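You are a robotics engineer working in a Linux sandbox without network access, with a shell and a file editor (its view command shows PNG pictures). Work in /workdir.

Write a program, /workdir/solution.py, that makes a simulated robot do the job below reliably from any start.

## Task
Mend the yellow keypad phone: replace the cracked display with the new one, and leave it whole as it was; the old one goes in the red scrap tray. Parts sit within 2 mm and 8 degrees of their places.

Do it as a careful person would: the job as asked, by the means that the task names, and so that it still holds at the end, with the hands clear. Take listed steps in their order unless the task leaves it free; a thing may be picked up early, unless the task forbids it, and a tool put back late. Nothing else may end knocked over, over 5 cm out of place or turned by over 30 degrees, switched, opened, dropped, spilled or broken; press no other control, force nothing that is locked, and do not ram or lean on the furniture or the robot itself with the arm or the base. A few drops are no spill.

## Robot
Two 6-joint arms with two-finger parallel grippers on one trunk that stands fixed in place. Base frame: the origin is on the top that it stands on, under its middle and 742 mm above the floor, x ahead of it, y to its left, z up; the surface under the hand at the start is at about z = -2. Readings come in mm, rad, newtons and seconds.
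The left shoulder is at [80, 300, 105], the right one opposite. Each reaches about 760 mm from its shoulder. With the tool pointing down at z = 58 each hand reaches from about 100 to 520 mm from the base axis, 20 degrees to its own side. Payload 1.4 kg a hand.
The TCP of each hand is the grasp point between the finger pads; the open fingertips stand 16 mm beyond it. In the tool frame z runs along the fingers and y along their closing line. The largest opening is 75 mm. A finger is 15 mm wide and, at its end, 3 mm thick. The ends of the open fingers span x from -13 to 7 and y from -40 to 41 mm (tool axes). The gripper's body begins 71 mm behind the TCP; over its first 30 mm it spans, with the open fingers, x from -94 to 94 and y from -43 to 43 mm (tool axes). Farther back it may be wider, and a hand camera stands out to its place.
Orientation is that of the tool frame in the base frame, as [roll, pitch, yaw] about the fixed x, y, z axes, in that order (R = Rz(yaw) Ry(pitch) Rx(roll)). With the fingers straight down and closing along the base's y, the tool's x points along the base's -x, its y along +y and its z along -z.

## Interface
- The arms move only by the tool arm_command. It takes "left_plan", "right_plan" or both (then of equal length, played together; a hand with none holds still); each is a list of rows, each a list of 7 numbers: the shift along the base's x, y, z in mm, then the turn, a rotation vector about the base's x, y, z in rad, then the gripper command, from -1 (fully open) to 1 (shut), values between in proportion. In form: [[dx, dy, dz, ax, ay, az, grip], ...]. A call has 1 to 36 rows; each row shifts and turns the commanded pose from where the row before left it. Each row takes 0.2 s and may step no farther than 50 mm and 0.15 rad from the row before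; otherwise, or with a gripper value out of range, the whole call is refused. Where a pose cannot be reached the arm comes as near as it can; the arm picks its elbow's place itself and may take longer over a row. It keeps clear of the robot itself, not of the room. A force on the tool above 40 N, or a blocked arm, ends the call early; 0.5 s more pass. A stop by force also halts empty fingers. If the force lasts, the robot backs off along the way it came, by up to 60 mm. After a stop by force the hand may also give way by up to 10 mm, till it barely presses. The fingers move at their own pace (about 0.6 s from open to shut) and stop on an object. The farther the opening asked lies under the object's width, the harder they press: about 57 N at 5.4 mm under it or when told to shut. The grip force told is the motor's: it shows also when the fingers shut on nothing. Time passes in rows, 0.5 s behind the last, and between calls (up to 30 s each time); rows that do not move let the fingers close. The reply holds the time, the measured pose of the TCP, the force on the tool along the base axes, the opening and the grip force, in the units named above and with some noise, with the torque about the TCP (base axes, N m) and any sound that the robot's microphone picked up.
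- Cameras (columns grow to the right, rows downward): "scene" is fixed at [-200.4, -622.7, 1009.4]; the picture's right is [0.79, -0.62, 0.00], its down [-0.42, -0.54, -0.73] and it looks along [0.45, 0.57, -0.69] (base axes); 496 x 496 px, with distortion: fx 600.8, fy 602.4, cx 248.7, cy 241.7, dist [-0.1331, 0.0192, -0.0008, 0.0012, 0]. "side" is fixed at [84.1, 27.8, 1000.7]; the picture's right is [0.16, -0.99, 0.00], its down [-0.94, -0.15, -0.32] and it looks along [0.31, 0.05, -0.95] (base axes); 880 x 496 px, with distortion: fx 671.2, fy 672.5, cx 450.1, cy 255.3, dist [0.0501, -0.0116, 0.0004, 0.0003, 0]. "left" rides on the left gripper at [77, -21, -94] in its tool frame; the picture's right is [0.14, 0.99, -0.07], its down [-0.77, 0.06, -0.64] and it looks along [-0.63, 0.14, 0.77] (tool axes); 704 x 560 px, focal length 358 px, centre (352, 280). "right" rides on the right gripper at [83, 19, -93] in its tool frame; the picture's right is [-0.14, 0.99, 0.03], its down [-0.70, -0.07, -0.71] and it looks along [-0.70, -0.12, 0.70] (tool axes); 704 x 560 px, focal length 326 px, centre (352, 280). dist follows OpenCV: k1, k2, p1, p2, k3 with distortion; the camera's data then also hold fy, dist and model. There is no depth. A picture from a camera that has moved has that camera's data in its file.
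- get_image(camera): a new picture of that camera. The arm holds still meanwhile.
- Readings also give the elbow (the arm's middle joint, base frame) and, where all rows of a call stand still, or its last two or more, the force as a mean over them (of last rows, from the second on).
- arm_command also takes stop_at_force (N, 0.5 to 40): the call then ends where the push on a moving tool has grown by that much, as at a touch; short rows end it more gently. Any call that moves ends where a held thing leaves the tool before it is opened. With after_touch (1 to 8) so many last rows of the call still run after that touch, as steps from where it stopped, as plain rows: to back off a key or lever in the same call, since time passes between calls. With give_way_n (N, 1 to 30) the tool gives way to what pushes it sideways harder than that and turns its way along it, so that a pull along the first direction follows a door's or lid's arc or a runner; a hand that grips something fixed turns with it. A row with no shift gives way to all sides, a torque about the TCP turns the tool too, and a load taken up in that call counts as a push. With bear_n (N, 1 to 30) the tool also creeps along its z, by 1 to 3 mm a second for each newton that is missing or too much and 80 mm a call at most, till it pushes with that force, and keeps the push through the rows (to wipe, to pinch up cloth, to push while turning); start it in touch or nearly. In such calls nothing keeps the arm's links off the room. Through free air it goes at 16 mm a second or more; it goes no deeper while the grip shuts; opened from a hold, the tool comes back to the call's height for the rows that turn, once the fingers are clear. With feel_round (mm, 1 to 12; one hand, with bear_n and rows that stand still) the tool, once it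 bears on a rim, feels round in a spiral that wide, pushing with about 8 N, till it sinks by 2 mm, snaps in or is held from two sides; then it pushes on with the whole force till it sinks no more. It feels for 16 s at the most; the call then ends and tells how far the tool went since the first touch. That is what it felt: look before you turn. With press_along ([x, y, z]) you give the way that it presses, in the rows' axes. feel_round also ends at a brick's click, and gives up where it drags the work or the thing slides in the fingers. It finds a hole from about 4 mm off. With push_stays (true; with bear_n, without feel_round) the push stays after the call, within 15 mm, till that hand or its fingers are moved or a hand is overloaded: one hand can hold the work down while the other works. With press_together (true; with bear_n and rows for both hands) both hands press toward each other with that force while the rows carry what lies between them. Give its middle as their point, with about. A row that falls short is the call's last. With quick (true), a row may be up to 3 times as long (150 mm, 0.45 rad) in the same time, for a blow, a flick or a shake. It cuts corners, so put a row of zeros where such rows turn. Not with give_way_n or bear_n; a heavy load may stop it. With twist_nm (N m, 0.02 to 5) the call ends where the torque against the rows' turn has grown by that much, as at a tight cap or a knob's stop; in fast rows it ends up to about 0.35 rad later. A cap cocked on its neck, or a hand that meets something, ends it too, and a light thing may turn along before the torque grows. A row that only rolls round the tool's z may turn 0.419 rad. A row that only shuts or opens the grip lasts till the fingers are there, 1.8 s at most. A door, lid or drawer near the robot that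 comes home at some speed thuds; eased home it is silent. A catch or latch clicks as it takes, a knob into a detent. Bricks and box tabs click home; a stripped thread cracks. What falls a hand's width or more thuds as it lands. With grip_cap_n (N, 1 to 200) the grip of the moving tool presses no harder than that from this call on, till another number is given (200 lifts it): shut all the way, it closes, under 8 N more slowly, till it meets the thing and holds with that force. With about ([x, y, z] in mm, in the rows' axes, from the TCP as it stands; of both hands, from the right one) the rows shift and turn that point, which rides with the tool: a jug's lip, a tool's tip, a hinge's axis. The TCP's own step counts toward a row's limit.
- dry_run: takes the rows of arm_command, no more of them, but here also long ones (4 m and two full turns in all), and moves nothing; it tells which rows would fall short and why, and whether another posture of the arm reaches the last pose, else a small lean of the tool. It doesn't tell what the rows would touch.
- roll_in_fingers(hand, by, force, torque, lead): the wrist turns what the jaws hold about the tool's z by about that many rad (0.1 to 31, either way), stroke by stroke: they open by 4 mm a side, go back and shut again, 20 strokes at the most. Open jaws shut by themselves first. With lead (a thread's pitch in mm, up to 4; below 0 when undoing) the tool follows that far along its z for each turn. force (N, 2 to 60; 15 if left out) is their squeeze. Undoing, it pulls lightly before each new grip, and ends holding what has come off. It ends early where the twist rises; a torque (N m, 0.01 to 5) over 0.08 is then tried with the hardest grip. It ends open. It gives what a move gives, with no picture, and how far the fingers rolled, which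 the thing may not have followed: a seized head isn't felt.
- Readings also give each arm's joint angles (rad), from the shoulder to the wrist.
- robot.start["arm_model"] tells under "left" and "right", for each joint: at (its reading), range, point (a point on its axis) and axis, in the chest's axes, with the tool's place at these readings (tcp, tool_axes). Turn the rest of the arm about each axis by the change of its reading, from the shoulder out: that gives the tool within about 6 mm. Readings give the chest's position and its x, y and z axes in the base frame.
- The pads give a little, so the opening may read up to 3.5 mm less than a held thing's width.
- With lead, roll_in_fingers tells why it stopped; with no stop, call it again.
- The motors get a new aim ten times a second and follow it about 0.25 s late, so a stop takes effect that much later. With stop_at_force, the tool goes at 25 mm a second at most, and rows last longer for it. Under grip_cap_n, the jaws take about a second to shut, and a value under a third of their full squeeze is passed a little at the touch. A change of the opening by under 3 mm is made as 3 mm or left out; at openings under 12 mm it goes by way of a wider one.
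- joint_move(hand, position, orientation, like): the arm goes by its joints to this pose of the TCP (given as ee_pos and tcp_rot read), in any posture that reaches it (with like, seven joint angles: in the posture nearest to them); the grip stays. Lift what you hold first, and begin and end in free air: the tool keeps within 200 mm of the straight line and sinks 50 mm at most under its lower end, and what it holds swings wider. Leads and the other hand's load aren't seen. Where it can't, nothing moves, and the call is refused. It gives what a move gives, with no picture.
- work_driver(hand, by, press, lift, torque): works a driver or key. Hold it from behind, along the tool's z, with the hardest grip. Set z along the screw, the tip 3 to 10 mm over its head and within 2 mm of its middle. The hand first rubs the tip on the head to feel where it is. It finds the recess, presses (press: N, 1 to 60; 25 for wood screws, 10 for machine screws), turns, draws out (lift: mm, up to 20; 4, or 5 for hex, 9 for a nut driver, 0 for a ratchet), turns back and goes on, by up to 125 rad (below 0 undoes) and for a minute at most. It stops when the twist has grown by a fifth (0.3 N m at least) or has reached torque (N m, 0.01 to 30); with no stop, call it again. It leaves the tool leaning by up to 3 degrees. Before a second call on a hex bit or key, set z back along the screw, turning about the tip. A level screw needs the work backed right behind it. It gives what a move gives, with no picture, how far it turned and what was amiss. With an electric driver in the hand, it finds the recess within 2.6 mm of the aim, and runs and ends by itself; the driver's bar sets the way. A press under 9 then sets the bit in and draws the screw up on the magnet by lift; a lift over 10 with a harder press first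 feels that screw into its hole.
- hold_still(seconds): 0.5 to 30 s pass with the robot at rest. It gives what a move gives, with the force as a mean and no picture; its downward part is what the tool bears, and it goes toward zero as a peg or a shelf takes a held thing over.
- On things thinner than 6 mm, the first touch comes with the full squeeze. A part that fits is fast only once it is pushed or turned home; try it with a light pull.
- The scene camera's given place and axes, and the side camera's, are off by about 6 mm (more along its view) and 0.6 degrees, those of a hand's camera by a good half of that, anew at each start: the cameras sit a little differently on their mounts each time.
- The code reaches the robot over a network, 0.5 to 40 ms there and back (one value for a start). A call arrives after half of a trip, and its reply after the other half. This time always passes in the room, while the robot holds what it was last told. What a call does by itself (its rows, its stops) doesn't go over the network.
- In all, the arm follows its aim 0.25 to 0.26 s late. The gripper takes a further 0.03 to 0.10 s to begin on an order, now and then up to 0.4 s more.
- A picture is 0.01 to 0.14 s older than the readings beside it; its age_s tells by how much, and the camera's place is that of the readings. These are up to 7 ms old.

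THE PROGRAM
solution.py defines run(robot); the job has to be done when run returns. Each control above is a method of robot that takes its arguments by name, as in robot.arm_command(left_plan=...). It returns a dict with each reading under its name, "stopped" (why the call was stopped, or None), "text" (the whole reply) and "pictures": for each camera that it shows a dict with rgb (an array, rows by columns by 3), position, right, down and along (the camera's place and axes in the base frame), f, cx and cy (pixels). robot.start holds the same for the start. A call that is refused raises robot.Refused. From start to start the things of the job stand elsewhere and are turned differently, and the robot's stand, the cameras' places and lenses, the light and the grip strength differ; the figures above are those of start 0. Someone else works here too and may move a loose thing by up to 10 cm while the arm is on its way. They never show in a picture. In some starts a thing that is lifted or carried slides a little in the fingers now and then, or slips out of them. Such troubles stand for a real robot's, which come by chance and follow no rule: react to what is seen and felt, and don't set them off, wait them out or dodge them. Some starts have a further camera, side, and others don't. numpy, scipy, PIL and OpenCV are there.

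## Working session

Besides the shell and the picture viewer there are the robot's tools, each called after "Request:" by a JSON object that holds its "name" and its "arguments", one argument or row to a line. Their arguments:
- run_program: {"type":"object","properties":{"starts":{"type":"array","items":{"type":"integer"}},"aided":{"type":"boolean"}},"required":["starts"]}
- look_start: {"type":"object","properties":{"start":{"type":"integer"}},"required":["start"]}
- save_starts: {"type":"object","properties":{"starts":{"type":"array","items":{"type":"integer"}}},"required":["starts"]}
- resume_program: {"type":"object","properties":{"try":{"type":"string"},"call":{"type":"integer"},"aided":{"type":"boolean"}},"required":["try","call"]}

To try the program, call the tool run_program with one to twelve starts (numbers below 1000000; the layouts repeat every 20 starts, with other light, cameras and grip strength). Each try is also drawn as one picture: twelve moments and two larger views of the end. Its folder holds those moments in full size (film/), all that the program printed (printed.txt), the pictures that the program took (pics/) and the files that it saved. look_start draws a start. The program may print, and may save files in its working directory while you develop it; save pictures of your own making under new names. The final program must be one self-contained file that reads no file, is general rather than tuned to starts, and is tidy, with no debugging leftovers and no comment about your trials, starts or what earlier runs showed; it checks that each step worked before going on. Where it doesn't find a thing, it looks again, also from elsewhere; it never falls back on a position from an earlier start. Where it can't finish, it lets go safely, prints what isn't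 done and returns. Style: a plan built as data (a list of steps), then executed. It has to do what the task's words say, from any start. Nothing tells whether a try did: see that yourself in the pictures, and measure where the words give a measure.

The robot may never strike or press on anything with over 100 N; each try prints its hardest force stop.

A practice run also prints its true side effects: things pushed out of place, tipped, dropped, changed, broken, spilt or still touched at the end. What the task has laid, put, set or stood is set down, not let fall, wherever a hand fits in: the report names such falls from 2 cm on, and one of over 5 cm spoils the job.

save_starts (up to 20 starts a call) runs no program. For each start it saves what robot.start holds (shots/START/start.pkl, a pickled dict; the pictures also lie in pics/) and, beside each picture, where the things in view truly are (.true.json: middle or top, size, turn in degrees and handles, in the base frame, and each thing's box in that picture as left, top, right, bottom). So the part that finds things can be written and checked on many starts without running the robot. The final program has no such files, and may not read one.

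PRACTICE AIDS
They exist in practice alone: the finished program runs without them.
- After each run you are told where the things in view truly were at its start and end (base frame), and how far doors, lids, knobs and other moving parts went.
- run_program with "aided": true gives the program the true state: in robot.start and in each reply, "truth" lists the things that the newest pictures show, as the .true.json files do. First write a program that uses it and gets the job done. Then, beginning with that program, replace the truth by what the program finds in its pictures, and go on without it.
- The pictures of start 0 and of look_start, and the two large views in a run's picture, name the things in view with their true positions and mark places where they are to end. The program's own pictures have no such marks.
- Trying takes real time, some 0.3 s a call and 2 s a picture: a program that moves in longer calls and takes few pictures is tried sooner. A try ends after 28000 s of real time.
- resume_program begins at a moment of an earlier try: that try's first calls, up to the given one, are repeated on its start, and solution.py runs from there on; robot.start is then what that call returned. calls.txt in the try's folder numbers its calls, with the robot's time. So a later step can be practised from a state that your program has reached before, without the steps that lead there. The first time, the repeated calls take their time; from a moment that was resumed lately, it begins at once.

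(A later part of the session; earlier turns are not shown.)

```bash
cd /workdir && wc -l prog/*.py && cat build.sh && cat prog/a_head.py prog/b_models.py
```

```text
  102 prog/a_head.py
  151 prog/b_models.py
  259 prog/c_vision.py
  152 prog/d_arm.py
  630 prog/e_work.py
   65 prog/z_debug.py
 1359 total
#!/bin/sh
cd /workdir; cat prog/[a-e]_*.py > solution.py
[ "$1" = final ] || cat prog/z_debug.py >> solution.py
python -c "import ast;ast.parse(open('solution.py').read())"
"""Replace the cracked display of the yellow keypad phone.

The left hand does the whole job under its own camera.  Things are found by
matching simple solid models to the picture, and since the arm's readings are
off by millimetres and degrees, every exact move is corrected by what is seen.

Lengths are in mm, angles in rad, forces in N.  A pose is a 4x4 matrix.  The
"hand" frame lies between the fingertips; it has the base's axes when the
fingers point straight down.
"""
from collections import namedtuple
from dataclasses import dataclass
from types import SimpleNamespace

import cv2
import numpy as np
from numpy.linalg import inv, norm
from scipy.spatial.transform import Rotation

# Each step is a method of Job and the part that it works on.
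# The board travels together with the battery and its cradle.
PLAN = [
    ("calibrate", "camera"),
    ("measure", "phone"),
    ("survey", "bench"),
    ("park", "cover"),
    ("park", "antenna"),
    ("park", "speaker"),
    ("park", "board"),
    ("scrap", "cracked display"),
    ("lay_in", "new display"),
    ("mount", "board"),
    ("snap_on", "speaker"),
    ("snap_on", "antenna"),
    ("snap_on", "cover"),
]
ATTEMPTS = 7


class Mishap(Exception):
    """A step did not work out; it may be tried again."""


# ---------------------------------------------------------------- poses

def pose(position=(0, 0, 0), turn=(0, 0, 0)):
    """Pose from a position and a rotation vector or matrix."""
    turn = np.asarray(turn, float)
    result = np.eye(4)
    result[:3, :3] = turn if turn.ndim == 2 else cv2.Rodrigues(turn)[0]
    result[:3, 3] = position
    return result


def pose_from_axes(position, axes):
    return pose(position, Rotation.from_matrix(np.transpose(axes)).as_matrix())


def apply(frame, points):
    return np.asarray(points, float) @ frame[:3, :3].T + frame[:3, 3]


def difference(to, origin):
    """Shift and rotation vector, in base axes, that lead from origin to `to`."""
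    turn = Rotation.from_matrix(to[:3, :3] @ origin[:3, :3].T)
    return np.r_[to[:3, 3] - origin[:3, 3], turn.as_rotvec()]


def offset(frame, origin):
    """Shift and rotation vector of a frame in the axes of origin."""
    return difference(inv(origin) @ frame, np.eye(4))


def shifted(frame, step):
    return pose(frame[:3, 3] + step[:3], (pose(turn=step[3:]) @ frame)[:3, :3])


def raised(frame, height):
    return pose((0, 0, height)) @ frame


def at_height(frame, z):
    return raised(frame, z - frame[2, 3])


def heading(frame):
    return np.arctan2(frame[1, 0], frame[0, 0])


def levelled(frame):
    return pose(frame[:3, 3], (0, 0, heading(frame)))


def tilt(frame):
    return np.arccos(min(frame[2, 2], 1))


def distance(a, b):
    """Distance between two frames, seen from above."""
    return norm(a[:2, 3] - b[:2, 3])


# ---------------------------------------------------------------- models

# Only the differences between these colours are used, so a cast does no harm.
COLOURS = {
    "ground": (98, 127, 116), "blue": (30, 58, 115), "steel": (150, 155, 155),
    "black": (36, 38, 40), "slate": (62, 64, 70), "grey": (140, 145, 142),
    "white": (185, 190, 188), "yellow": (180, 140, 25), "gold": (135, 110, 50),
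    "orange": (160, 95, 30), "red": (138, 40, 30), "green": (45, 135, 80),
    "board": (30, 100, 60), "battery": (30, 75, 145), "finger": (40, 46, 45),
    "rib": (108, 140, 128), "shade": (78, 102, 93),
}

# A convex solid.  Its outline counts by `weight`; higher layers hide lower ones.
Solid = namedtuple("Solid", "corners colour weight layer moves", defaults=(1, 0, False))


def prism(outline, z0, z1):
    return np.array([(x, y, z) for z in (z0, z1) for x, y in outline], float)


def slab(x0, x1, half_width, z0, z1, radius=0.0, y=0.0):
    """Box with rounded upright edges."""
    side = half_width - radius
    centres = [(x1 - radius, side), (x0 + radius, side),
               (x0 + radius, -side), (x1 - radius, -side)]
    arc = np.linspace(0, np.pi / 2, 6 if radius else 1)
    return prism([(cx + radius * np.cos(a), y + cy + radius * np.sin(a))
                  for k, (cx, cy) in enumerate(centres) for a in arc + k * np.pi / 2], z0, z1)


def disc(x, y, radius, z, thickness=0.0):
    return slab(x - radius, x + radius, radius, z - thickness, z, radius, y)


def layer(number, *solids):
    return [Solid(*solid)._replace(layer=number) for solid in solids]


# The phone's parts as they sit in the jig, at nominal size: the origin is on the
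# table under the phone's middle, and x points to the jig's arrow.
JIG = layer(
    0,
    (slab(-79.9, 79.4, 45.3, 0, 10.05, 5.8), "blue"),
    *[(disc(x, y, 3.9, 10.85, 0.8), "steel", 2) for x in (-71, 71.1) for y in (-36.55, 36.55)],
    (prism([(61, 11), (61, -11), (79, 0)], 10, 20), "yellow", 0),
    (slab(43.2, 59.4, 27.8, 10.05, 27.6), "black", 0.5),
    (slab(-50, 50, 20, 10.05, 27.6), "black", 0),
    (slab(-59.4, -43.2, 27.8, 10.05, 27.6), "black"),
    (slab(-53, 53, 21.7, 25.6, 27.2, 7), "slate", 0),
    (slab(-43, -5, 18, 28.8, 29.6, 1.5), "white"),
    *[(disc(-37.9 + 7 * i, y, 2, 29.6), "grey", 0.3) for i in range(5) for y in (-11, 0, 11)])
DISPLAY = layer(
    1,
    (slab(-1.05, 42.75, 17.05, 26.35, 30.15, 1), "white"),
    (slab(34.5, 42.75, 10, 30.15, 30.15), "orange"))
GREEN_DOT = layer(1, (disc(18.5, 0, 5.8, 30.15), "green"))
RED_CROSS = layer(1, *[
    (prism([(5.5, 10.1 * s), (7.2, 12 * s), (31.9, -10.1 * s), (30.2, -12 * s)], 30.15, 30.15),
     "red") for s in (1, -1)])
BOARD = layer(
    2,
    (slab(-51.5, 51.5, 20.5, 30.4, 31.55, 4.3), "board"),
    (slab(44.2, 49.5, 10, 31.55, 31.55), "white"),
) + layer(
    4,
    (slab(-33.4, 27.3, 20.5, 30.4, 34), "black", 0),
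    (slab(-29.4, 23.4, 16.95, 33.3, 38.1, 1), "battery"),
    *[(slab(17.8, 22.1, 1.5, 38.1, 38.1, y=y), "gold") for y in (-5, 0, 5)])
SPEAKER = layer(
    3,
    (slab(27.5, 51.2, 20.35, 31.55, 37.85, 3), "black"),
    (disc(38.95, 7, 6.6, 37.85), "steel"),
    (disc(38.95, 7, 4.9, 37.85), "slate"),
    (disc(41.95, -11, 3.1, 37.85), "steel"),
    (disc(41.95, -11, 1.7, 37.85), "black"))
ANTENNA = layer(
    5,
    (slab(-51.6, -34.55, 20.5, 31.55, 37.7, 3.1), "white"),
    (slab(-48, -46, 16, 37.8, 37.8), "gold"),
    (slab(-48, -39, 1, 37.8, 37.8, y=15), "gold"),
    (slab(-43, -41, 12, 37.8, 37.8, y=-4), "gold"))
COVER = layer(
    6,
    (slab(-55, 55, 23.57, 25.6, 39.8, 8), "yellow"),
    (disc(42.15, -10.95, 3.25, 39.8), "black"))

# The tray and a rib of the parts mat, each about the middle of the face that bears things.
TRAY = layer(0, (slab(-46, 46, 44, -4, 17, 9), "red"))
RIB = layer(0, (slab(-34, 34, 12.5, 0, 0, 3), "shade"), (slab(-30, 30, 8.8, 0, 0), "rib"))

# One finger in the hand frame, with its inner face at y = 0, and the gripper above it.
FINGER = np.array([
    (-5.6, 0, 0), (-5.9, 2.7, -0.1), (5.7, 0, 0.2), (12.7, 0, 8.8), (19.1, 0.1, 16.1),
    (-5.9, 0.5, 27.8), (-6, 7.55, 27.3), (-6, 23.7, 65.8), (-6, 3, 72.8), (56.7, 2.65, 58.2)])
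FINGER_ROOT = np.vstack([FINGER[7:] - (0, 0, 5), slab(-15, 61, 20, 78, 82, y=17)])
GRIPPER_BODY = slab(-21, 81, 60, 78, 101)


def hand_model(opening):
    pieces = ((FINGER[:7], 1), (FINGER[4:], 1), (FINGER_ROOT, 0))
    fingers = [((corners + (0, opening / 2, 0)) * (1, side, 1), "finger", weight)
               for side in (-1, 1) for corners, weight in pieces]
    return layer(9, *fingers, (GRIPPER_BODY, "finger", 0))


def placed(solids, frame, moves=False):
    return [s._replace(corners=apply(frame, s.corners), moves=moves) for s in solids]


@dataclass(eq=False)
class Thing:
    """Something on the bench.  Its pose is that of the model's point `origin`."""
    name: str
    model: list
    origin: tuple = (0, 0, 0)
    rests_at: float = 0.0       # usual height of the origin above the table
    tips: float = 0.0           # height of the fingertips above the origin in a good grip
    leeway: float = 0.0         # by how much that height may be missed
    squeeze: float = 0.0
    entry: float = 0.0          # height above its seat at which it is clear of it
    rib_places: tuple = (0,)    # where along a rib it may be laid
    seated: bool = False
    fallen: bool = False
    scale: float = 1.0
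    pose: np.ndarray = None

    @property
    def solids(self):
        return [s._replace(corners=(s.corners - self.origin) * self.scale) for s in self.model]

    @property
    def extent(self):
        """Half length, half width and height."""
        return np.vstack([s.corners for s in self.solids]).max(axis=0)


def phone_parts():
    display = dict(origin=(20.85, 0, 26.35), tips=1.7, leeway=1.0, squeeze=14, entry=4)
    module = dict(tips=2.2, leeway=1.6, squeeze=35, entry=6, rib_places=(-16, 16), seated=True)
    return [
        Thing("cover", COVER, (0, 0, 25.6), tips=5.5, leeway=3, squeeze=35, entry=16,
              rib_places=(-14,), seated=True),
        Thing("antenna", ANTENNA, (-43.1, 0, 31.55), **module),
        Thing("speaker", SPEAKER, (39.35, 0, 31.55), **module),
        Thing("board", BOARD, (-3, 0, 30.4), tips=-1.4, leeway=1.3, squeeze=45, entry=7,
              seated=True),
        Thing("cracked display", DISPLAY + RED_CROSS, seated=True, **display),
        Thing("new display", DISPLAY + GREEN_DOT, rests_at=11, **display),
    ]
```

```bash
cd /workdir && cat prog/c_vision.py
```

```text
# ---------------------------------------------------------------- vision

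# Halves the part of a colour difference that light and shade can explain.
HUE_FIRST = np.eye(3, dtype=np.float32) - np.float32(0.5 / 3)


def tone(rgb):
    """Colour on a scale where differences do not depend on exposure or cast."""
    return np.log(np.asarray(rgb, np.float32) + 12) @ HUE_FIRST


class View:
    """A picture together with the pose of the camera that took it."""

    def __init__(self, picture, camera):
        self.camera = camera
        self.image = cv2.GaussianBlur(np.asarray(picture["rgb"], np.float32), (0, 0), 0.7)
        self.size = np.array(self.image.shape[1::-1])
        self.focal = float(picture["f"])
        self.centre = np.array([picture["cx"], picture["cy"]]) - 0.5

    def project(self, points):
        """Pixels and depths of points."""
        local = apply(inv(self.camera), points)
        depth = np.maximum(local[..., 2], 1)
        return local[..., :2] / depth[..., None] * self.focal + self.centre, depth

    def inside(self, pixels, margin=4):
        return ((pixels > margin) & (pixels < self.size - 1 - margin)).all(axis=-1)

    def colours(self, pixels):
        return cv2.remap(self.image, pixels.astype(np.float32), None, cv2.INTER_LINEAR,
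                         borderMode=cv2.BORDER_REPLICATE)

    def paint(self, solids):
        """Function that tells which solid (counted from 1) is seen at given pixels."""
        labels = np.zeros(self.size[::-1], np.uint8)
        for number, solid in enumerate(solids, 1):
            pixels, depth = self.project(solid.corners)
            if depth.max() > 15:
                fill(labels, pixels, number)

        def seen_at(pixels):
            index = np.clip(np.round(pixels), 0, self.size - 1).astype(int)
            return labels[index[..., 1], index[..., 0]]
        return seen_at

    def ground_plan(self, points, screens):
        """Tones at a grid of points, and which of them are not hidden by the screens."""
        pixels, depth = self.project(points)
        visible = self.inside(pixels) & (depth > 15) & (self.paint(screens)(pixels) == 0)
        visible = cv2.erode(visible.astype(np.uint8), np.ones((3, 3), np.uint8)) > 0
        return tone(self.colours(pixels)), visible


def fill(image, points, value):
    hull = cv2.convexHull(points.astype(np.float32))
    cv2.fillConvexPoly(image, np.round(hull * 16).astype(np.int32), value, cv2.LINE_8, 4)


def outline(view, scene, spacing=4.0):
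    """Visible points on the outlines of the solids that move, with the contrast expected there."""
    scene = sorted(scene, key=lambda solid: solid.layer)
    rows = [np.zeros((0, 7))]
    for number, solid in enumerate(scene, 1):
        if not (solid.moves and solid.weight):
            continue
        pixels, depth = view.project(solid.corners)
        if depth.min() < 15:
            continue
        first = cv2.convexHull(pixels.astype(np.float32), returnPoints=False)[:, 0]
        second = np.roll(first, -1)
        sides = pixels[second] - pixels[first]
        lengths = norm(sides, axis=1) + 1e-9
        run = np.r_[0, np.cumsum(lengths)]
        count = int(np.clip(run[-1] / spacing, 12, 400))
        along = (np.arange(count) + 0.5) * run[-1] / count
        side = np.searchsorted(run, along) - 1
        a, b, share = first[side], second[side], (along - run[side]) / lengths[side]
        share = (share * depth[a] / (share * depth[a] + (1 - share) * depth[b]))[:, None]
        rows.append(np.c_[solid.corners[a] * (1 - share) + solid.corners[b] * share,
                          sides[side, ::-1] * (1, -1) / lengths[side, None],
                          np.tile((number, solid.weight), (count, 1))])
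    rows = np.vstack(rows)
    points, normals, own = rows[:, :3], rows[:, 3:5], rows[:, 5].astype(int)
    pixels = view.project(points)[0]
    seen_at = view.paint(scene)
    deep, within, beside, beyond = (seen_at(pixels + d * normals) for d in (-2.5, -1, 2, 3.5))
    tones = tone([COLOURS["ground"]] + [COLOURS[solid.colour] for solid in scene])
    contrast = tones[beside] - tones[own]
    strength = norm(contrast, axis=1)
    keep = ((deep <= own) & (within == own) & (beside < own) & (beyond < own)
            & view.inside(pixels) & (strength > 0.15))
    return SimpleNamespace(points=points[keep], pixels=pixels[keep], normals=normals[keep],
                           weights=rows[keep, 6], strength=strength[keep], view=view,
                           contrast=contrast[keep] / strength[keep, None])


def edges_nearby(line, reach):
    """Offsets and qualities of the picture's edges along each normal of an outline."""
    steps = np.arange(-reach - 2, reach + 3.0)
    pixels = line.pixels[:, None] + steps[:, None] * line.normals[:, None]
    tangents = line.normals[:, None, ::-1] * (1, -1)
    profile = sum(line.view.colours(pixels + d * tangents) for d in (-1.3, 0, 1.3)) / 3
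    slope = norm(profile[:, 2:] - profile[:, :-2], axis=2)
    before, here, after = slope[:, :-2], slope[:, 1:-1], slope[:, 2:]
    change = tone(profile[:, 4:]) - tone(profile[:, :-4])
    wanted = np.einsum("nkc,nc->nk", change, line.contrast)
    quality = ((here >= before) & (here > after) & (here > 5)) * 1.0
    quality *= np.clip((wanted - 0.04) / np.minimum(0.45 * line.strength[:, None], 0.3), 0, 1)
    quality *= np.clip(2 * wanted / (norm(change, axis=2) + 1e-6) - 0.4, 0, 1)
    fraction = 0.5 * (before - after) / np.minimum(before - 2 * here + after, -1e-6)
    return steps[2:-2] + np.clip(fraction, -0.5, 0.5), quality


def edges_afar(line, reach):
    """Like edges_nearby, from the shift, turn and zoom that suit the whole outline best."""
    tones = tone(cv2.GaussianBlur(line.view.image, (0, 0), 1.3))
    slopes = np.dstack([cv2.Sobel(tones, -1, 1, 0), cv2.Sobel(tones, -1, 0, 1)]) / 8
    spokes = (line.pixels - line.pixels.mean(axis=0)) @ (1, 1j)
    changes = 0.035 * (np.arange(-2, 3) if reach > 30 else np.arange(-1, 2))
    warps = np.array([spokes * (zoom + 1j * turn) for zoom in changes for turn in changes])
    warps = np.stack([warps.real, warps.imag], axis=-1)
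    half, rim = reach // 2, int(np.abs(warps).max() / 2) + 1
    size, pad = 2 * half + 1, 2 * (half + rim)
    slopes = np.pad(slopes, ((pad, pad), (pad, pad), (0, 0)))
    probes = (line.normals[:, :, None] * line.contrast[:, None]).reshape(-1, 6).astype(np.float32)
    corners = np.round(warps / 2).astype(int) + rim
    votes = np.zeros((len(warps), size, size), np.float32)
    for i, (u, v) in enumerate(np.round(line.pixels).astype(int)):
        window = slopes[v:v + 2 * pad + 1:2, u:u + 2 * pad + 1:2]
        vote = np.clip(window @ probes[i] / 0.05 - 0.1, 0, 1) * float(line.weights[i])
        for tally, (column, row) in zip(votes, corners[:, i]):
            tally += vote[row:row + size, column:column + size]
    best, row, column = np.unravel_index(votes.argmax(), votes.shape)
    moves = warps[best] + 2 * (np.array([column, row]) - half)
    return (moves * line.normals).sum(axis=1)[:, None], np.full((len(moves), 1), 1e5)


def fit(sights, pivot, spread, reach=0):
    """Move the solids that move until their outlines lie on the edges in the pictures.

    sights are pairs of a view and a scene; spread tells how far the solids may be
    expected to shift along and turn about the axes of pivot; reach is the width of
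    the first search in pixels.  Gives the moved pivot and the share of the outline found.
    """
    prior = np.diag(np.asarray(spread, float) ** -2)
    stages = [(edges_afar, reach, 6, (1e3,) * 4)] if reach else []
    stages += [(edges_nearby, 7, 4, (6, 4, 3, 2, 2)), (edges_nearby, 4, 4, (2, 1.5, 1.2, 1.2))]
    frame = pivot
    for find_edges, width, spacing, blurs in stages:
        motion, matches = frame @ inv(pivot), []
        for view, scene in sights:
            moved = [placed([s], motion, True)[0] if s.moves else s for s in scene]
            line = outline(view, moved, spacing)
            if len(line.points) < 15:
                return pivot, 0.0
            matches.append((line, apply(inv(frame), line.points), *find_edges(line, width)))
        for blur in blurs:
            matrix, pull, shares = prior.copy(), -prior @ offset(frame, pivot), []
            for line, local, offsets, quality in matches:
                view = line.view
                pixels, depth = view.project(apply(frame, local))
                misses = offsets - ((pixels - line.pixels) * line.normals).sum(axis=1)[:, None]
                trust = quality / (1 + (misses / blur) ** 2) ** 2
                best = np.arange(len(trust)), trust.argmax(axis=1)
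                slope = np.c_[line.normals * view.focal,
                              -(line.normals * (pixels - view.centre)).sum(axis=1)]
                slope = slope / depth[:, None] @ (inv(view.camera) @ frame)[:3, :3]
                slope = np.c_[slope, np.cross(local, slope)]
                weighted = slope.T * trust[best] * line.weights / blur ** 2
                matrix += weighted @ slope
                pull += weighted @ misses[best]
                found = (np.abs(misses[best]) < 1) & (quality[best] > 0.3)
                shares.append(np.average(found, weights=line.weights))
            step = np.linalg.solve(matrix, pull)
            frame = frame @ pose(step[:3], step[3:])
    return frame, float(np.mean(shares))


def grid(centre, half, cell):
    """Level square grid of points; columns run along x and rows along y."""
    steps = np.arange(-int(half / cell), int(half / cell) + 1) * cell
    x, y = np.meshgrid(steps, steps)
    return np.dstack([x, y, 0 * x]) + centre


def likely_places(view, solids, near, radius, turns, screens, count=3, cell=1.5):
    """Scores and poses, best first, where the colours look like these solids lying level."""
    points = grid(near[:3, 3], radius + np.abs(solids[0].corners).max() + 8, cell)
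    image, visible = view.ground_plan(points, screens)
    if not visible.any():
        return []
    visible = visible.astype(np.float32)
    image = (image - image[visible > 0].mean(axis=0)) * visible[..., None]
    channels, energy = cv2.split(image), (image ** 2).sum(axis=2)
    ray = near[:3, 3] - view.camera[:3, 3]

    def sums(values, stencil):
        return cv2.filter2D(values, -1, np.ascontiguousarray(stencil, np.float32),
                            borderType=cv2.BORDER_CONSTANT)

    solids, scores = sorted(solids, key=lambda solid: solid.layer), []
    tones = tone([COLOURS["ground"]] + [COLOURS[solid.colour] for solid in solids])
    for turn in turns:
        shapes = [apply(pose(turn=(0, 0, heading(near) + turn)), s.corners) for s in solids]
        shapes = [(s[:, :2] - s[:, 2:] * ray[:2] / ray[2]) / cell for s in shapes]
        half = int(np.abs(np.vstack(shapes)).max()) + 5
        labels = np.zeros((2 * half + 1, 2 * half + 1), np.uint8)
        for number, shape in enumerate(shapes, 1):
            fill(labels, shape + half, number)
        mask = cv2.dilate(labels, np.ones((7, 7), np.uint8)) > 0
        model = (tones[labels] - tones[labels[mask]].mean(axis=0)) * mask[..., None]
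        area = np.maximum(sums(visible, mask), 1)
        both, of_image = 0, sums(energy, mask)
        of_model = sums(visible, (model ** 2).sum(axis=2))
        for channel, wanted in zip(channels, cv2.split(model)):
            image_sum, model_sum = sums(channel, mask), sums(visible, wanted)
            both += sums(channel, wanted) - image_sum * model_sum / area
            of_image -= image_sum ** 2 / area
            of_model -= model_sum ** 2 / area
        of_model = np.maximum(of_model, 0.6 * (model ** 2).sum())
        scores.append(both / np.sqrt(np.maximum(of_image, 0.1 * of_model) * of_model))
    best, which, places = np.max(scores, axis=0), np.argmax(scores, axis=0), []
    best[norm(points - near[:3, 3], axis=2) > radius] = 0
    for _ in range(count):
        peak = np.unravel_index(best.argmax(), best.shape)
        frame = pose(points[peak], (0, 0, heading(near) + turns[which[peak]]))
        places.append((float(best[peak]), frame))
        best[norm(points - points[peak], axis=2) < 42] = 0
    return places


class TableMap:
    """Where the table was bare when it was last seen."""
    CELL = 3.0

    def __init__(self, view, jig):
        self.points = grid(jig[:3, 3], 330, self.CELL)
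        self.bare = np.zeros(self.points.shape[:2], bool)
        around_jig = apply(jig, slab(-100, 100, 60, 0, 0, 25))[None]
        pixels = view.project(around_jig)[0]
        self.colour = np.median(tone(view.colours(pixels))[view.inside(pixels)], axis=0)

    def update(self, view, screens):
        tones, visible = view.ground_plan(self.points, screens)
        visible &= norm(self.points - view.camera[:3, 3], axis=2) < 340
        change = cv2.blur(tones, (3, 3)) - self.colour
        alike = norm(change - change.mean(axis=2, keepdims=True), axis=2) < 0.16
        self.bare[visible] = alike[visible]

    def is_bare(self, frame, half_length, half_width):
        x, y = np.meshgrid(np.linspace(-1, 1, 25) * half_length,
                           np.linspace(-1, 1, 17) * half_width)
        cells = (apply(frame, np.dstack([x, y, 0 * x])) - self.points[0, 0]) / self.CELL
        cells = np.clip(np.round(cells), 0, len(self.bare) - 1).astype(int)
        return self.bare[cells[..., 1], cells[..., 0]].mean() > 0.985
```

```bash
cd /workdir && cat prog/d_arm.py prog/z_debug.py
```

```text
# ---------------------------------------------------------------- arm

HAND_IN_TOOL = pose((1.4, 0, 15.8), np.diag([-1.0, 1.0, -1.0]))
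FULL_OPENING = 75.0
STIFFNESS = np.array([80, 80, 80, 10, 10, 10]) * 1e3    # of the joints, N mm per rad
SWAY = np.array([1, 1, -1, 1, 1, 1])    # neighbouring joints sway against each other


class Arm:
    """The left arm, in terms of hand poses as its motors read them.

    The joints are soft and stick.  On long moves their aims therefore run ahead by
    what friction takes, and on exact ones they sway by just enough to break loose.
    """

    def __init__(self, robot):
        self.robot = robot
        model = robot.start["arm_model"]["left"]
        chest = np.array(robot.start["chest position"])
        self.used = [i for i, (low, high) in enumerate(model["range"]) if high > low]
        self.zero = np.array(model["at"])[self.used]
        self.limits = np.array(model["range"])[self.used].T
        self.pivots = np.array(model["point"])[self.used] + chest
        self.axes = [axis / norm(axis) for axis in np.array(model["axis"])[self.used]]
        self.rest = pose_from_axes(model["tcp"] + chest, model["tool_axes"]) @ HAND_IN_TOOL
        self.base = pose(self.pivots[0])
        self.sounds = ""
        self.sag = np.zeros(6)
        self.width = FULL_OPENING
        self.read(robot.start)
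        self.goal = self.commanded = self.pose

    def read(self, reply):
        turn = Rotation.from_euler("xyz", reply["left_tcp_rot"]).as_matrix()
        self.pose = pose(reply["left_ee_pos"], turn) @ HAND_IN_TOOL
        self.joints = np.array(reply["left_joint angles"])[self.used]
        self.opening = reply["left_opening"]
        self.sounds += str(reply.get("heard", ""))

    def forward(self, joints):
        """Hand pose and Jacobian at these joint angles."""
        frame, axes, pivots = np.eye(4), [], []
        for axis, pivot, angle in zip(self.axes, self.pivots, joints - self.zero):
            axes.append(frame[:3, :3] @ axis)
            pivots.append(apply(frame, pivot))
            frame = frame @ pose(pivot, axis * angle) @ pose(-pivot)
        frame = frame @ self.rest
        return frame, np.c_[np.cross(axes, frame[:3, 3] - pivots), axes].T

    def inverse(self, goal, joints=None):
        joints = self.joints if joints is None else joints
        for _ in range(40):
            frame, jacobian = self.forward(joints)
            step = np.linalg.lstsq(jacobian, difference(goal, frame), rcond=None)[0]
            if np.abs(step).max() < 1e-5:
                return joints
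            joints = joints + step * min(1, 0.25 / np.abs(step).max())
            joints[2] = max(joints[2], self.limits[0, 2])
        raise Mishap("a place is out of reach")

    def reaches(self, goal):
        """Whether the pose leaves play in every joint and keeps the elbow bent."""
        try:
            joints = self.inverse(goal)
        except Mishap:
            return False
        return joints[2] > 0.5 and np.all(np.abs(joints - self.limits.mean(axis=0))
                                          < np.ptp(self.limits, axis=0) / 2 - 0.06)

    def leaned(self, goal):
        """The pose with the fingers pointed outward by as little as it takes to reach it."""
        for lean in np.arange(0, 0.62, 0.03):
            frame = goal @ pose(turn=(0, -lean, 0))
            if self.reaches(frame):
                return frame
        raise Mishap("a place is out of reach")

    def bearing(self, frame):
        return np.arctan2(*(frame - self.base)[1::-1, 3])

    def friction(self, frame):
        """How far each joint's aim must lead before the joint moves."""
        shoulder = np.clip(4 + 0.09 * distance(frame, self.base), 19, 43)
        return np.array([15, shoulder, 23, 28, 25, 20]) / 1000

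    def give(self):
        """Joint offsets that make the hand pull upward by 1 N, and their height in mm."""
        upward = self.forward(self.joints)[1][2]
        return upward / STIFFNESS, upward @ (upward / STIFFNESS)

    def path(self, goal, pace):
        """Poses and joint angles on an arc round the base, from the last goal to this one."""
        start, whole = self.goal, difference(goal, self.goal)
        count = int(max(norm(whole[:3]), 250 * norm(whole[3:])) / pace) + 1
        polar = [(distance(f, self.base), self.bearing(f)) for f in (start, goal)]
        joints, way = self.joints, []
        for i, (radius, angle) in enumerate(np.linspace(*polar, count + 1)):
            frame = shifted(start, whole * i / count)
            frame[:2, 3] = self.base[:2, 3] + radius * np.array([np.cos(angle), np.sin(angle)])
            joints = self.inverse(frame, joints)
            way.append((frame, joints))
        self.goal = goal
        return way

    def play(self, aims, **options):
        rows, to_tool = [], inv(HAND_IN_TOOL)
        for aim in aims:
            aim = np.clip(aim + self.sag, self.limits[0] + 0.025, self.limits[1] - 0.025)
            frame = self.forward(aim)[0]
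            step = difference(frame @ to_tool, self.commanded @ to_tool)
            count = int(max(norm(step[:3]) / 49, norm(step[3:]) / 0.148)) + 1
            rows += [[*map(float, step / count), self.grip_value()]] * count
            self.commanded = frame
        for first in range(0, len(rows), 36):
            self.send(rows[first:first + 36], **options)

    def send(self, rows, **options):
        reply = self.robot.arm_command(left_plan=rows, **options)
        self.read(reply)
        if reply["stopped"]:
            self.goal = self.commanded = self.pose
            raise Mishap(f"the arm stopped ({reply['stopped']})")

    def grip_value(self):
        return float(1 - 2 * self.width / FULL_OPENING)

    def grip(self, width, squeeze=200):
        self.width = min(width, FULL_OPENING)
        self.send([[0, 0, 0, 0, 0, 0, self.grip_value()]], grip_cap_n=squeeze)

    def travel(self, goal, pace=14):
        way = self.path(goal, pace)
        aims = [joints + 0.85 * self.friction(frame) * np.tanh((joints - before) / 5e-4)
                for (_, before), (frame, joints) in zip(way, way[1:])]
        self.play(aims + [aims[-1], aims[-1], way[-1][1]])

    def ease(self, goal, swing=(1.0, 1.0), strokes=2, pull=0.0, pace=2.5):
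        """Creep to a pose, swaying, and sway on there; pull is an upward force to end with."""
        aims = [joints for _, joints in self.path(goal, pace)[1:]]
        swings = np.r_[np.ones(len(aims)), np.linspace(*swing, strokes)]
        swings *= (-1) ** np.arange(len(swings), 0, -1)
        aims = np.array(aims + [aims[-1]] * strokes) + pull * self.give()[0]
        swayed = aims + np.outer(swings, SWAY * self.friction(goal))
        self.play([*np.repeat(swayed, 2, axis=0), aims[-1]])

    def settle(self, goal):
        """Come to rest at a pose in free air, and learn how the joints sag there."""
        self.ease(goal, swing=(1.2, 0.75), strokes=8)
        miss = self.inverse(goal) - self.inverse(self.pose)
        self.sag = np.clip(self.sag + 0.6 * miss, -0.03, 0.03)




# ================================================================ development only
import pickle as _pickle, traceback as _tb, time as _time
np.set_printoptions(precision=2, suppress=True, linewidth=200)
class _Logged:
    def __init__(s, robot):
        s._r = robot; s.start = robot.start; s.Refused = robot.Refused; s.log = [('start', {}, s._slim(robot.start))]; s.n = 0; s.t = 0; s.truth = {}
    def _slim(s, r):
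        return {k: (v if k != 'pictures' else {c: {a: b for a, b in q.items() if a != 'rgb'} for c, q in v.items()}) for k, v in r.items()}
    def __getattr__(s, n):
        f = getattr(s._r, n)
        def g(**k):
            r = f(**k); s.log.append((n, k, s._slim(r))); s.n += 1; s.t = r.get('time', s.t)
            if r.get('heard') or r.get('stopped'): _say('   HEARD', r.get('heard'), r.get('stopped'), r.get('left_contact_force'))
            return r
        return g
    def note(s, **k): s.log.append(('note', k, {}))
_L = []; _S = {}
def _say(*a): _L.append('%3d %4.0f ' % (_S['robot'].n, _S['robot'].t) + ' '.join(str(x) for x in a))
def _deg(d): return np.r_[d[:3], np.degrees(d[3:])]
def _wrap(owner, name, after=None, before=None):
    f = owner[name] if isinstance(owner, dict) else getattr(owner, name)
    def g(*a, **k):
        if before: before(*a, **k)
        r = f(*a, **k)
        if after: after(r, *a, **k)
        return r
    if isinstance(owner, dict): owner[name] = g
    else: setattr(owner, name, g)
def _state(j):
    return dict(bias=j.bias.copy(), mounting=j.mounting, read=j.arm.pose, opening=j.arm.opening, held=j.held and j.held.name, hold=j.hold,
                things={t.name: (t.pose, t.seated, t.fallen, t.scale) for t in [j.jig, j.tray, *j.parts.values()]}, ribs=[r.pose for r in j.ribs])
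def _nm(a): return [getattr(x, 'name', '') for x in a if hasattr(x, 'name')]
_wrap(globals(), 'fit', after=lambda r, *a, **k: _S.setdefault('q', []).append(round(r[1], 2)))
_wrap(Bench, 'look', after=lambda r, j: (j.robot.note(tag='look', n=j.robot.n, **_state(j)), _S.pop('q', 0)))
def _saw(r, j, part=None):
    x = ''
    if part is not None and part is j.held: x = 'hold %s' % _deg(offset(inv(j.hold), np.eye(4)))
    elif part is not None: x = 'hand-part %s' % _deg(offset(j.hand, j.where(part)))
    else: x = 'hand %s bias %s' % (_deg(offset(j.hand, j.jig.pose)), _deg(j.bias))
    if part is not None and not part.seated and distance(j.where(part), j.seat(part)) < 15: x += ' seat %s' % _deg(offset(j.where(part), j.seat(part)))
    _say('    see', _S.pop('q', ''), x)
_wrap(Bench, 'see', after=_saw)
_wrap(Bench, 'rescale', after=lambda r, j, f: _say('  scale', round(j.jig.scale, 4)))
_wrap(Bench, 'spot', after=lambda r, j, v, t: _say('  spot', t.name, round(r, 2), _S.pop('q', ''), _deg(offset(t.pose, np.eye(4))) if r else ''))
_wrap(Bench, 'spot_ribs', after=lambda r, *a: _say('  ribs', [(round(s, 2), *np.round(f[:2, 3]).tolist(), round(np.degrees(heading(f)))) for s, f in r]))
_wrap(Bench, 'track', after=lambda r, j, v, t: r or _say('  LOST', t.name, _S.get('q')))
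_wrap(Arm, 'settle', after=lambda r, a, g: _say('      settle', _deg(difference(a.pose, g)), 'sag', a.sag * 1000))
_wrap(Arm, 'travel', after=lambda r, a, g, **k: _say('      travel', np.round(g[:3, 3]), round(np.degrees(tilt(g))), _deg(difference(a.pose, g))))
_wrap(Arm, 'grip', after=lambda r, a, w, *x: _say('      grip', round(w, 1), a.opening))
_wrap(Handler, 'lower', after=lambda r, j, g: _say('    lowered', _deg(offset(j.hand, g))))
_wrap(Handler, 'free_place', after=lambda r, j, p: _say('  place', 'rib' if r[0] else 'table', np.round(offset(r[1], j.jig.pose)[:2])))
_wrap(Handler, 'misfit', after=lambda r, j, p: _say('  misfit', p.name, 'held' if j.held else 'free', r * (1, 1, 57.3)))
_wrap(Job, 'survey', after=lambda r, j, _: j.robot.note(tag='map', bare=j.table.bare))
for _n in 'grasp lift release set_down hover press recover search approach'.split(): _wrap(Handler, _n, before=lambda j, *a, _n=_n, **k: _say(' ', _n, *_nm(a)))
for _n in {v for v, _ in PLAN}: _wrap(Job, _n, before=lambda j, *a, _n=_n: _say('==', _n, *_nm(a)))
_wrap(Mishap, '__init__', before=lambda e, m: 'out of reach' in m or _say('!! MISHAP', m, _S.get('q', '')))
_run = run
def run(robot):
    _S['robot'] = robot = _Logged(robot)
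    try: _run(robot)
    except Exception: _say(_tb.format_exc()); print(_tb.format_exc()[-600:])
    finally:
        _pickle.dump(robot.log, open('log.pkl', 'wb')); open('debug.txt', 'w').write('\n'.join(_L) + '\n')
```

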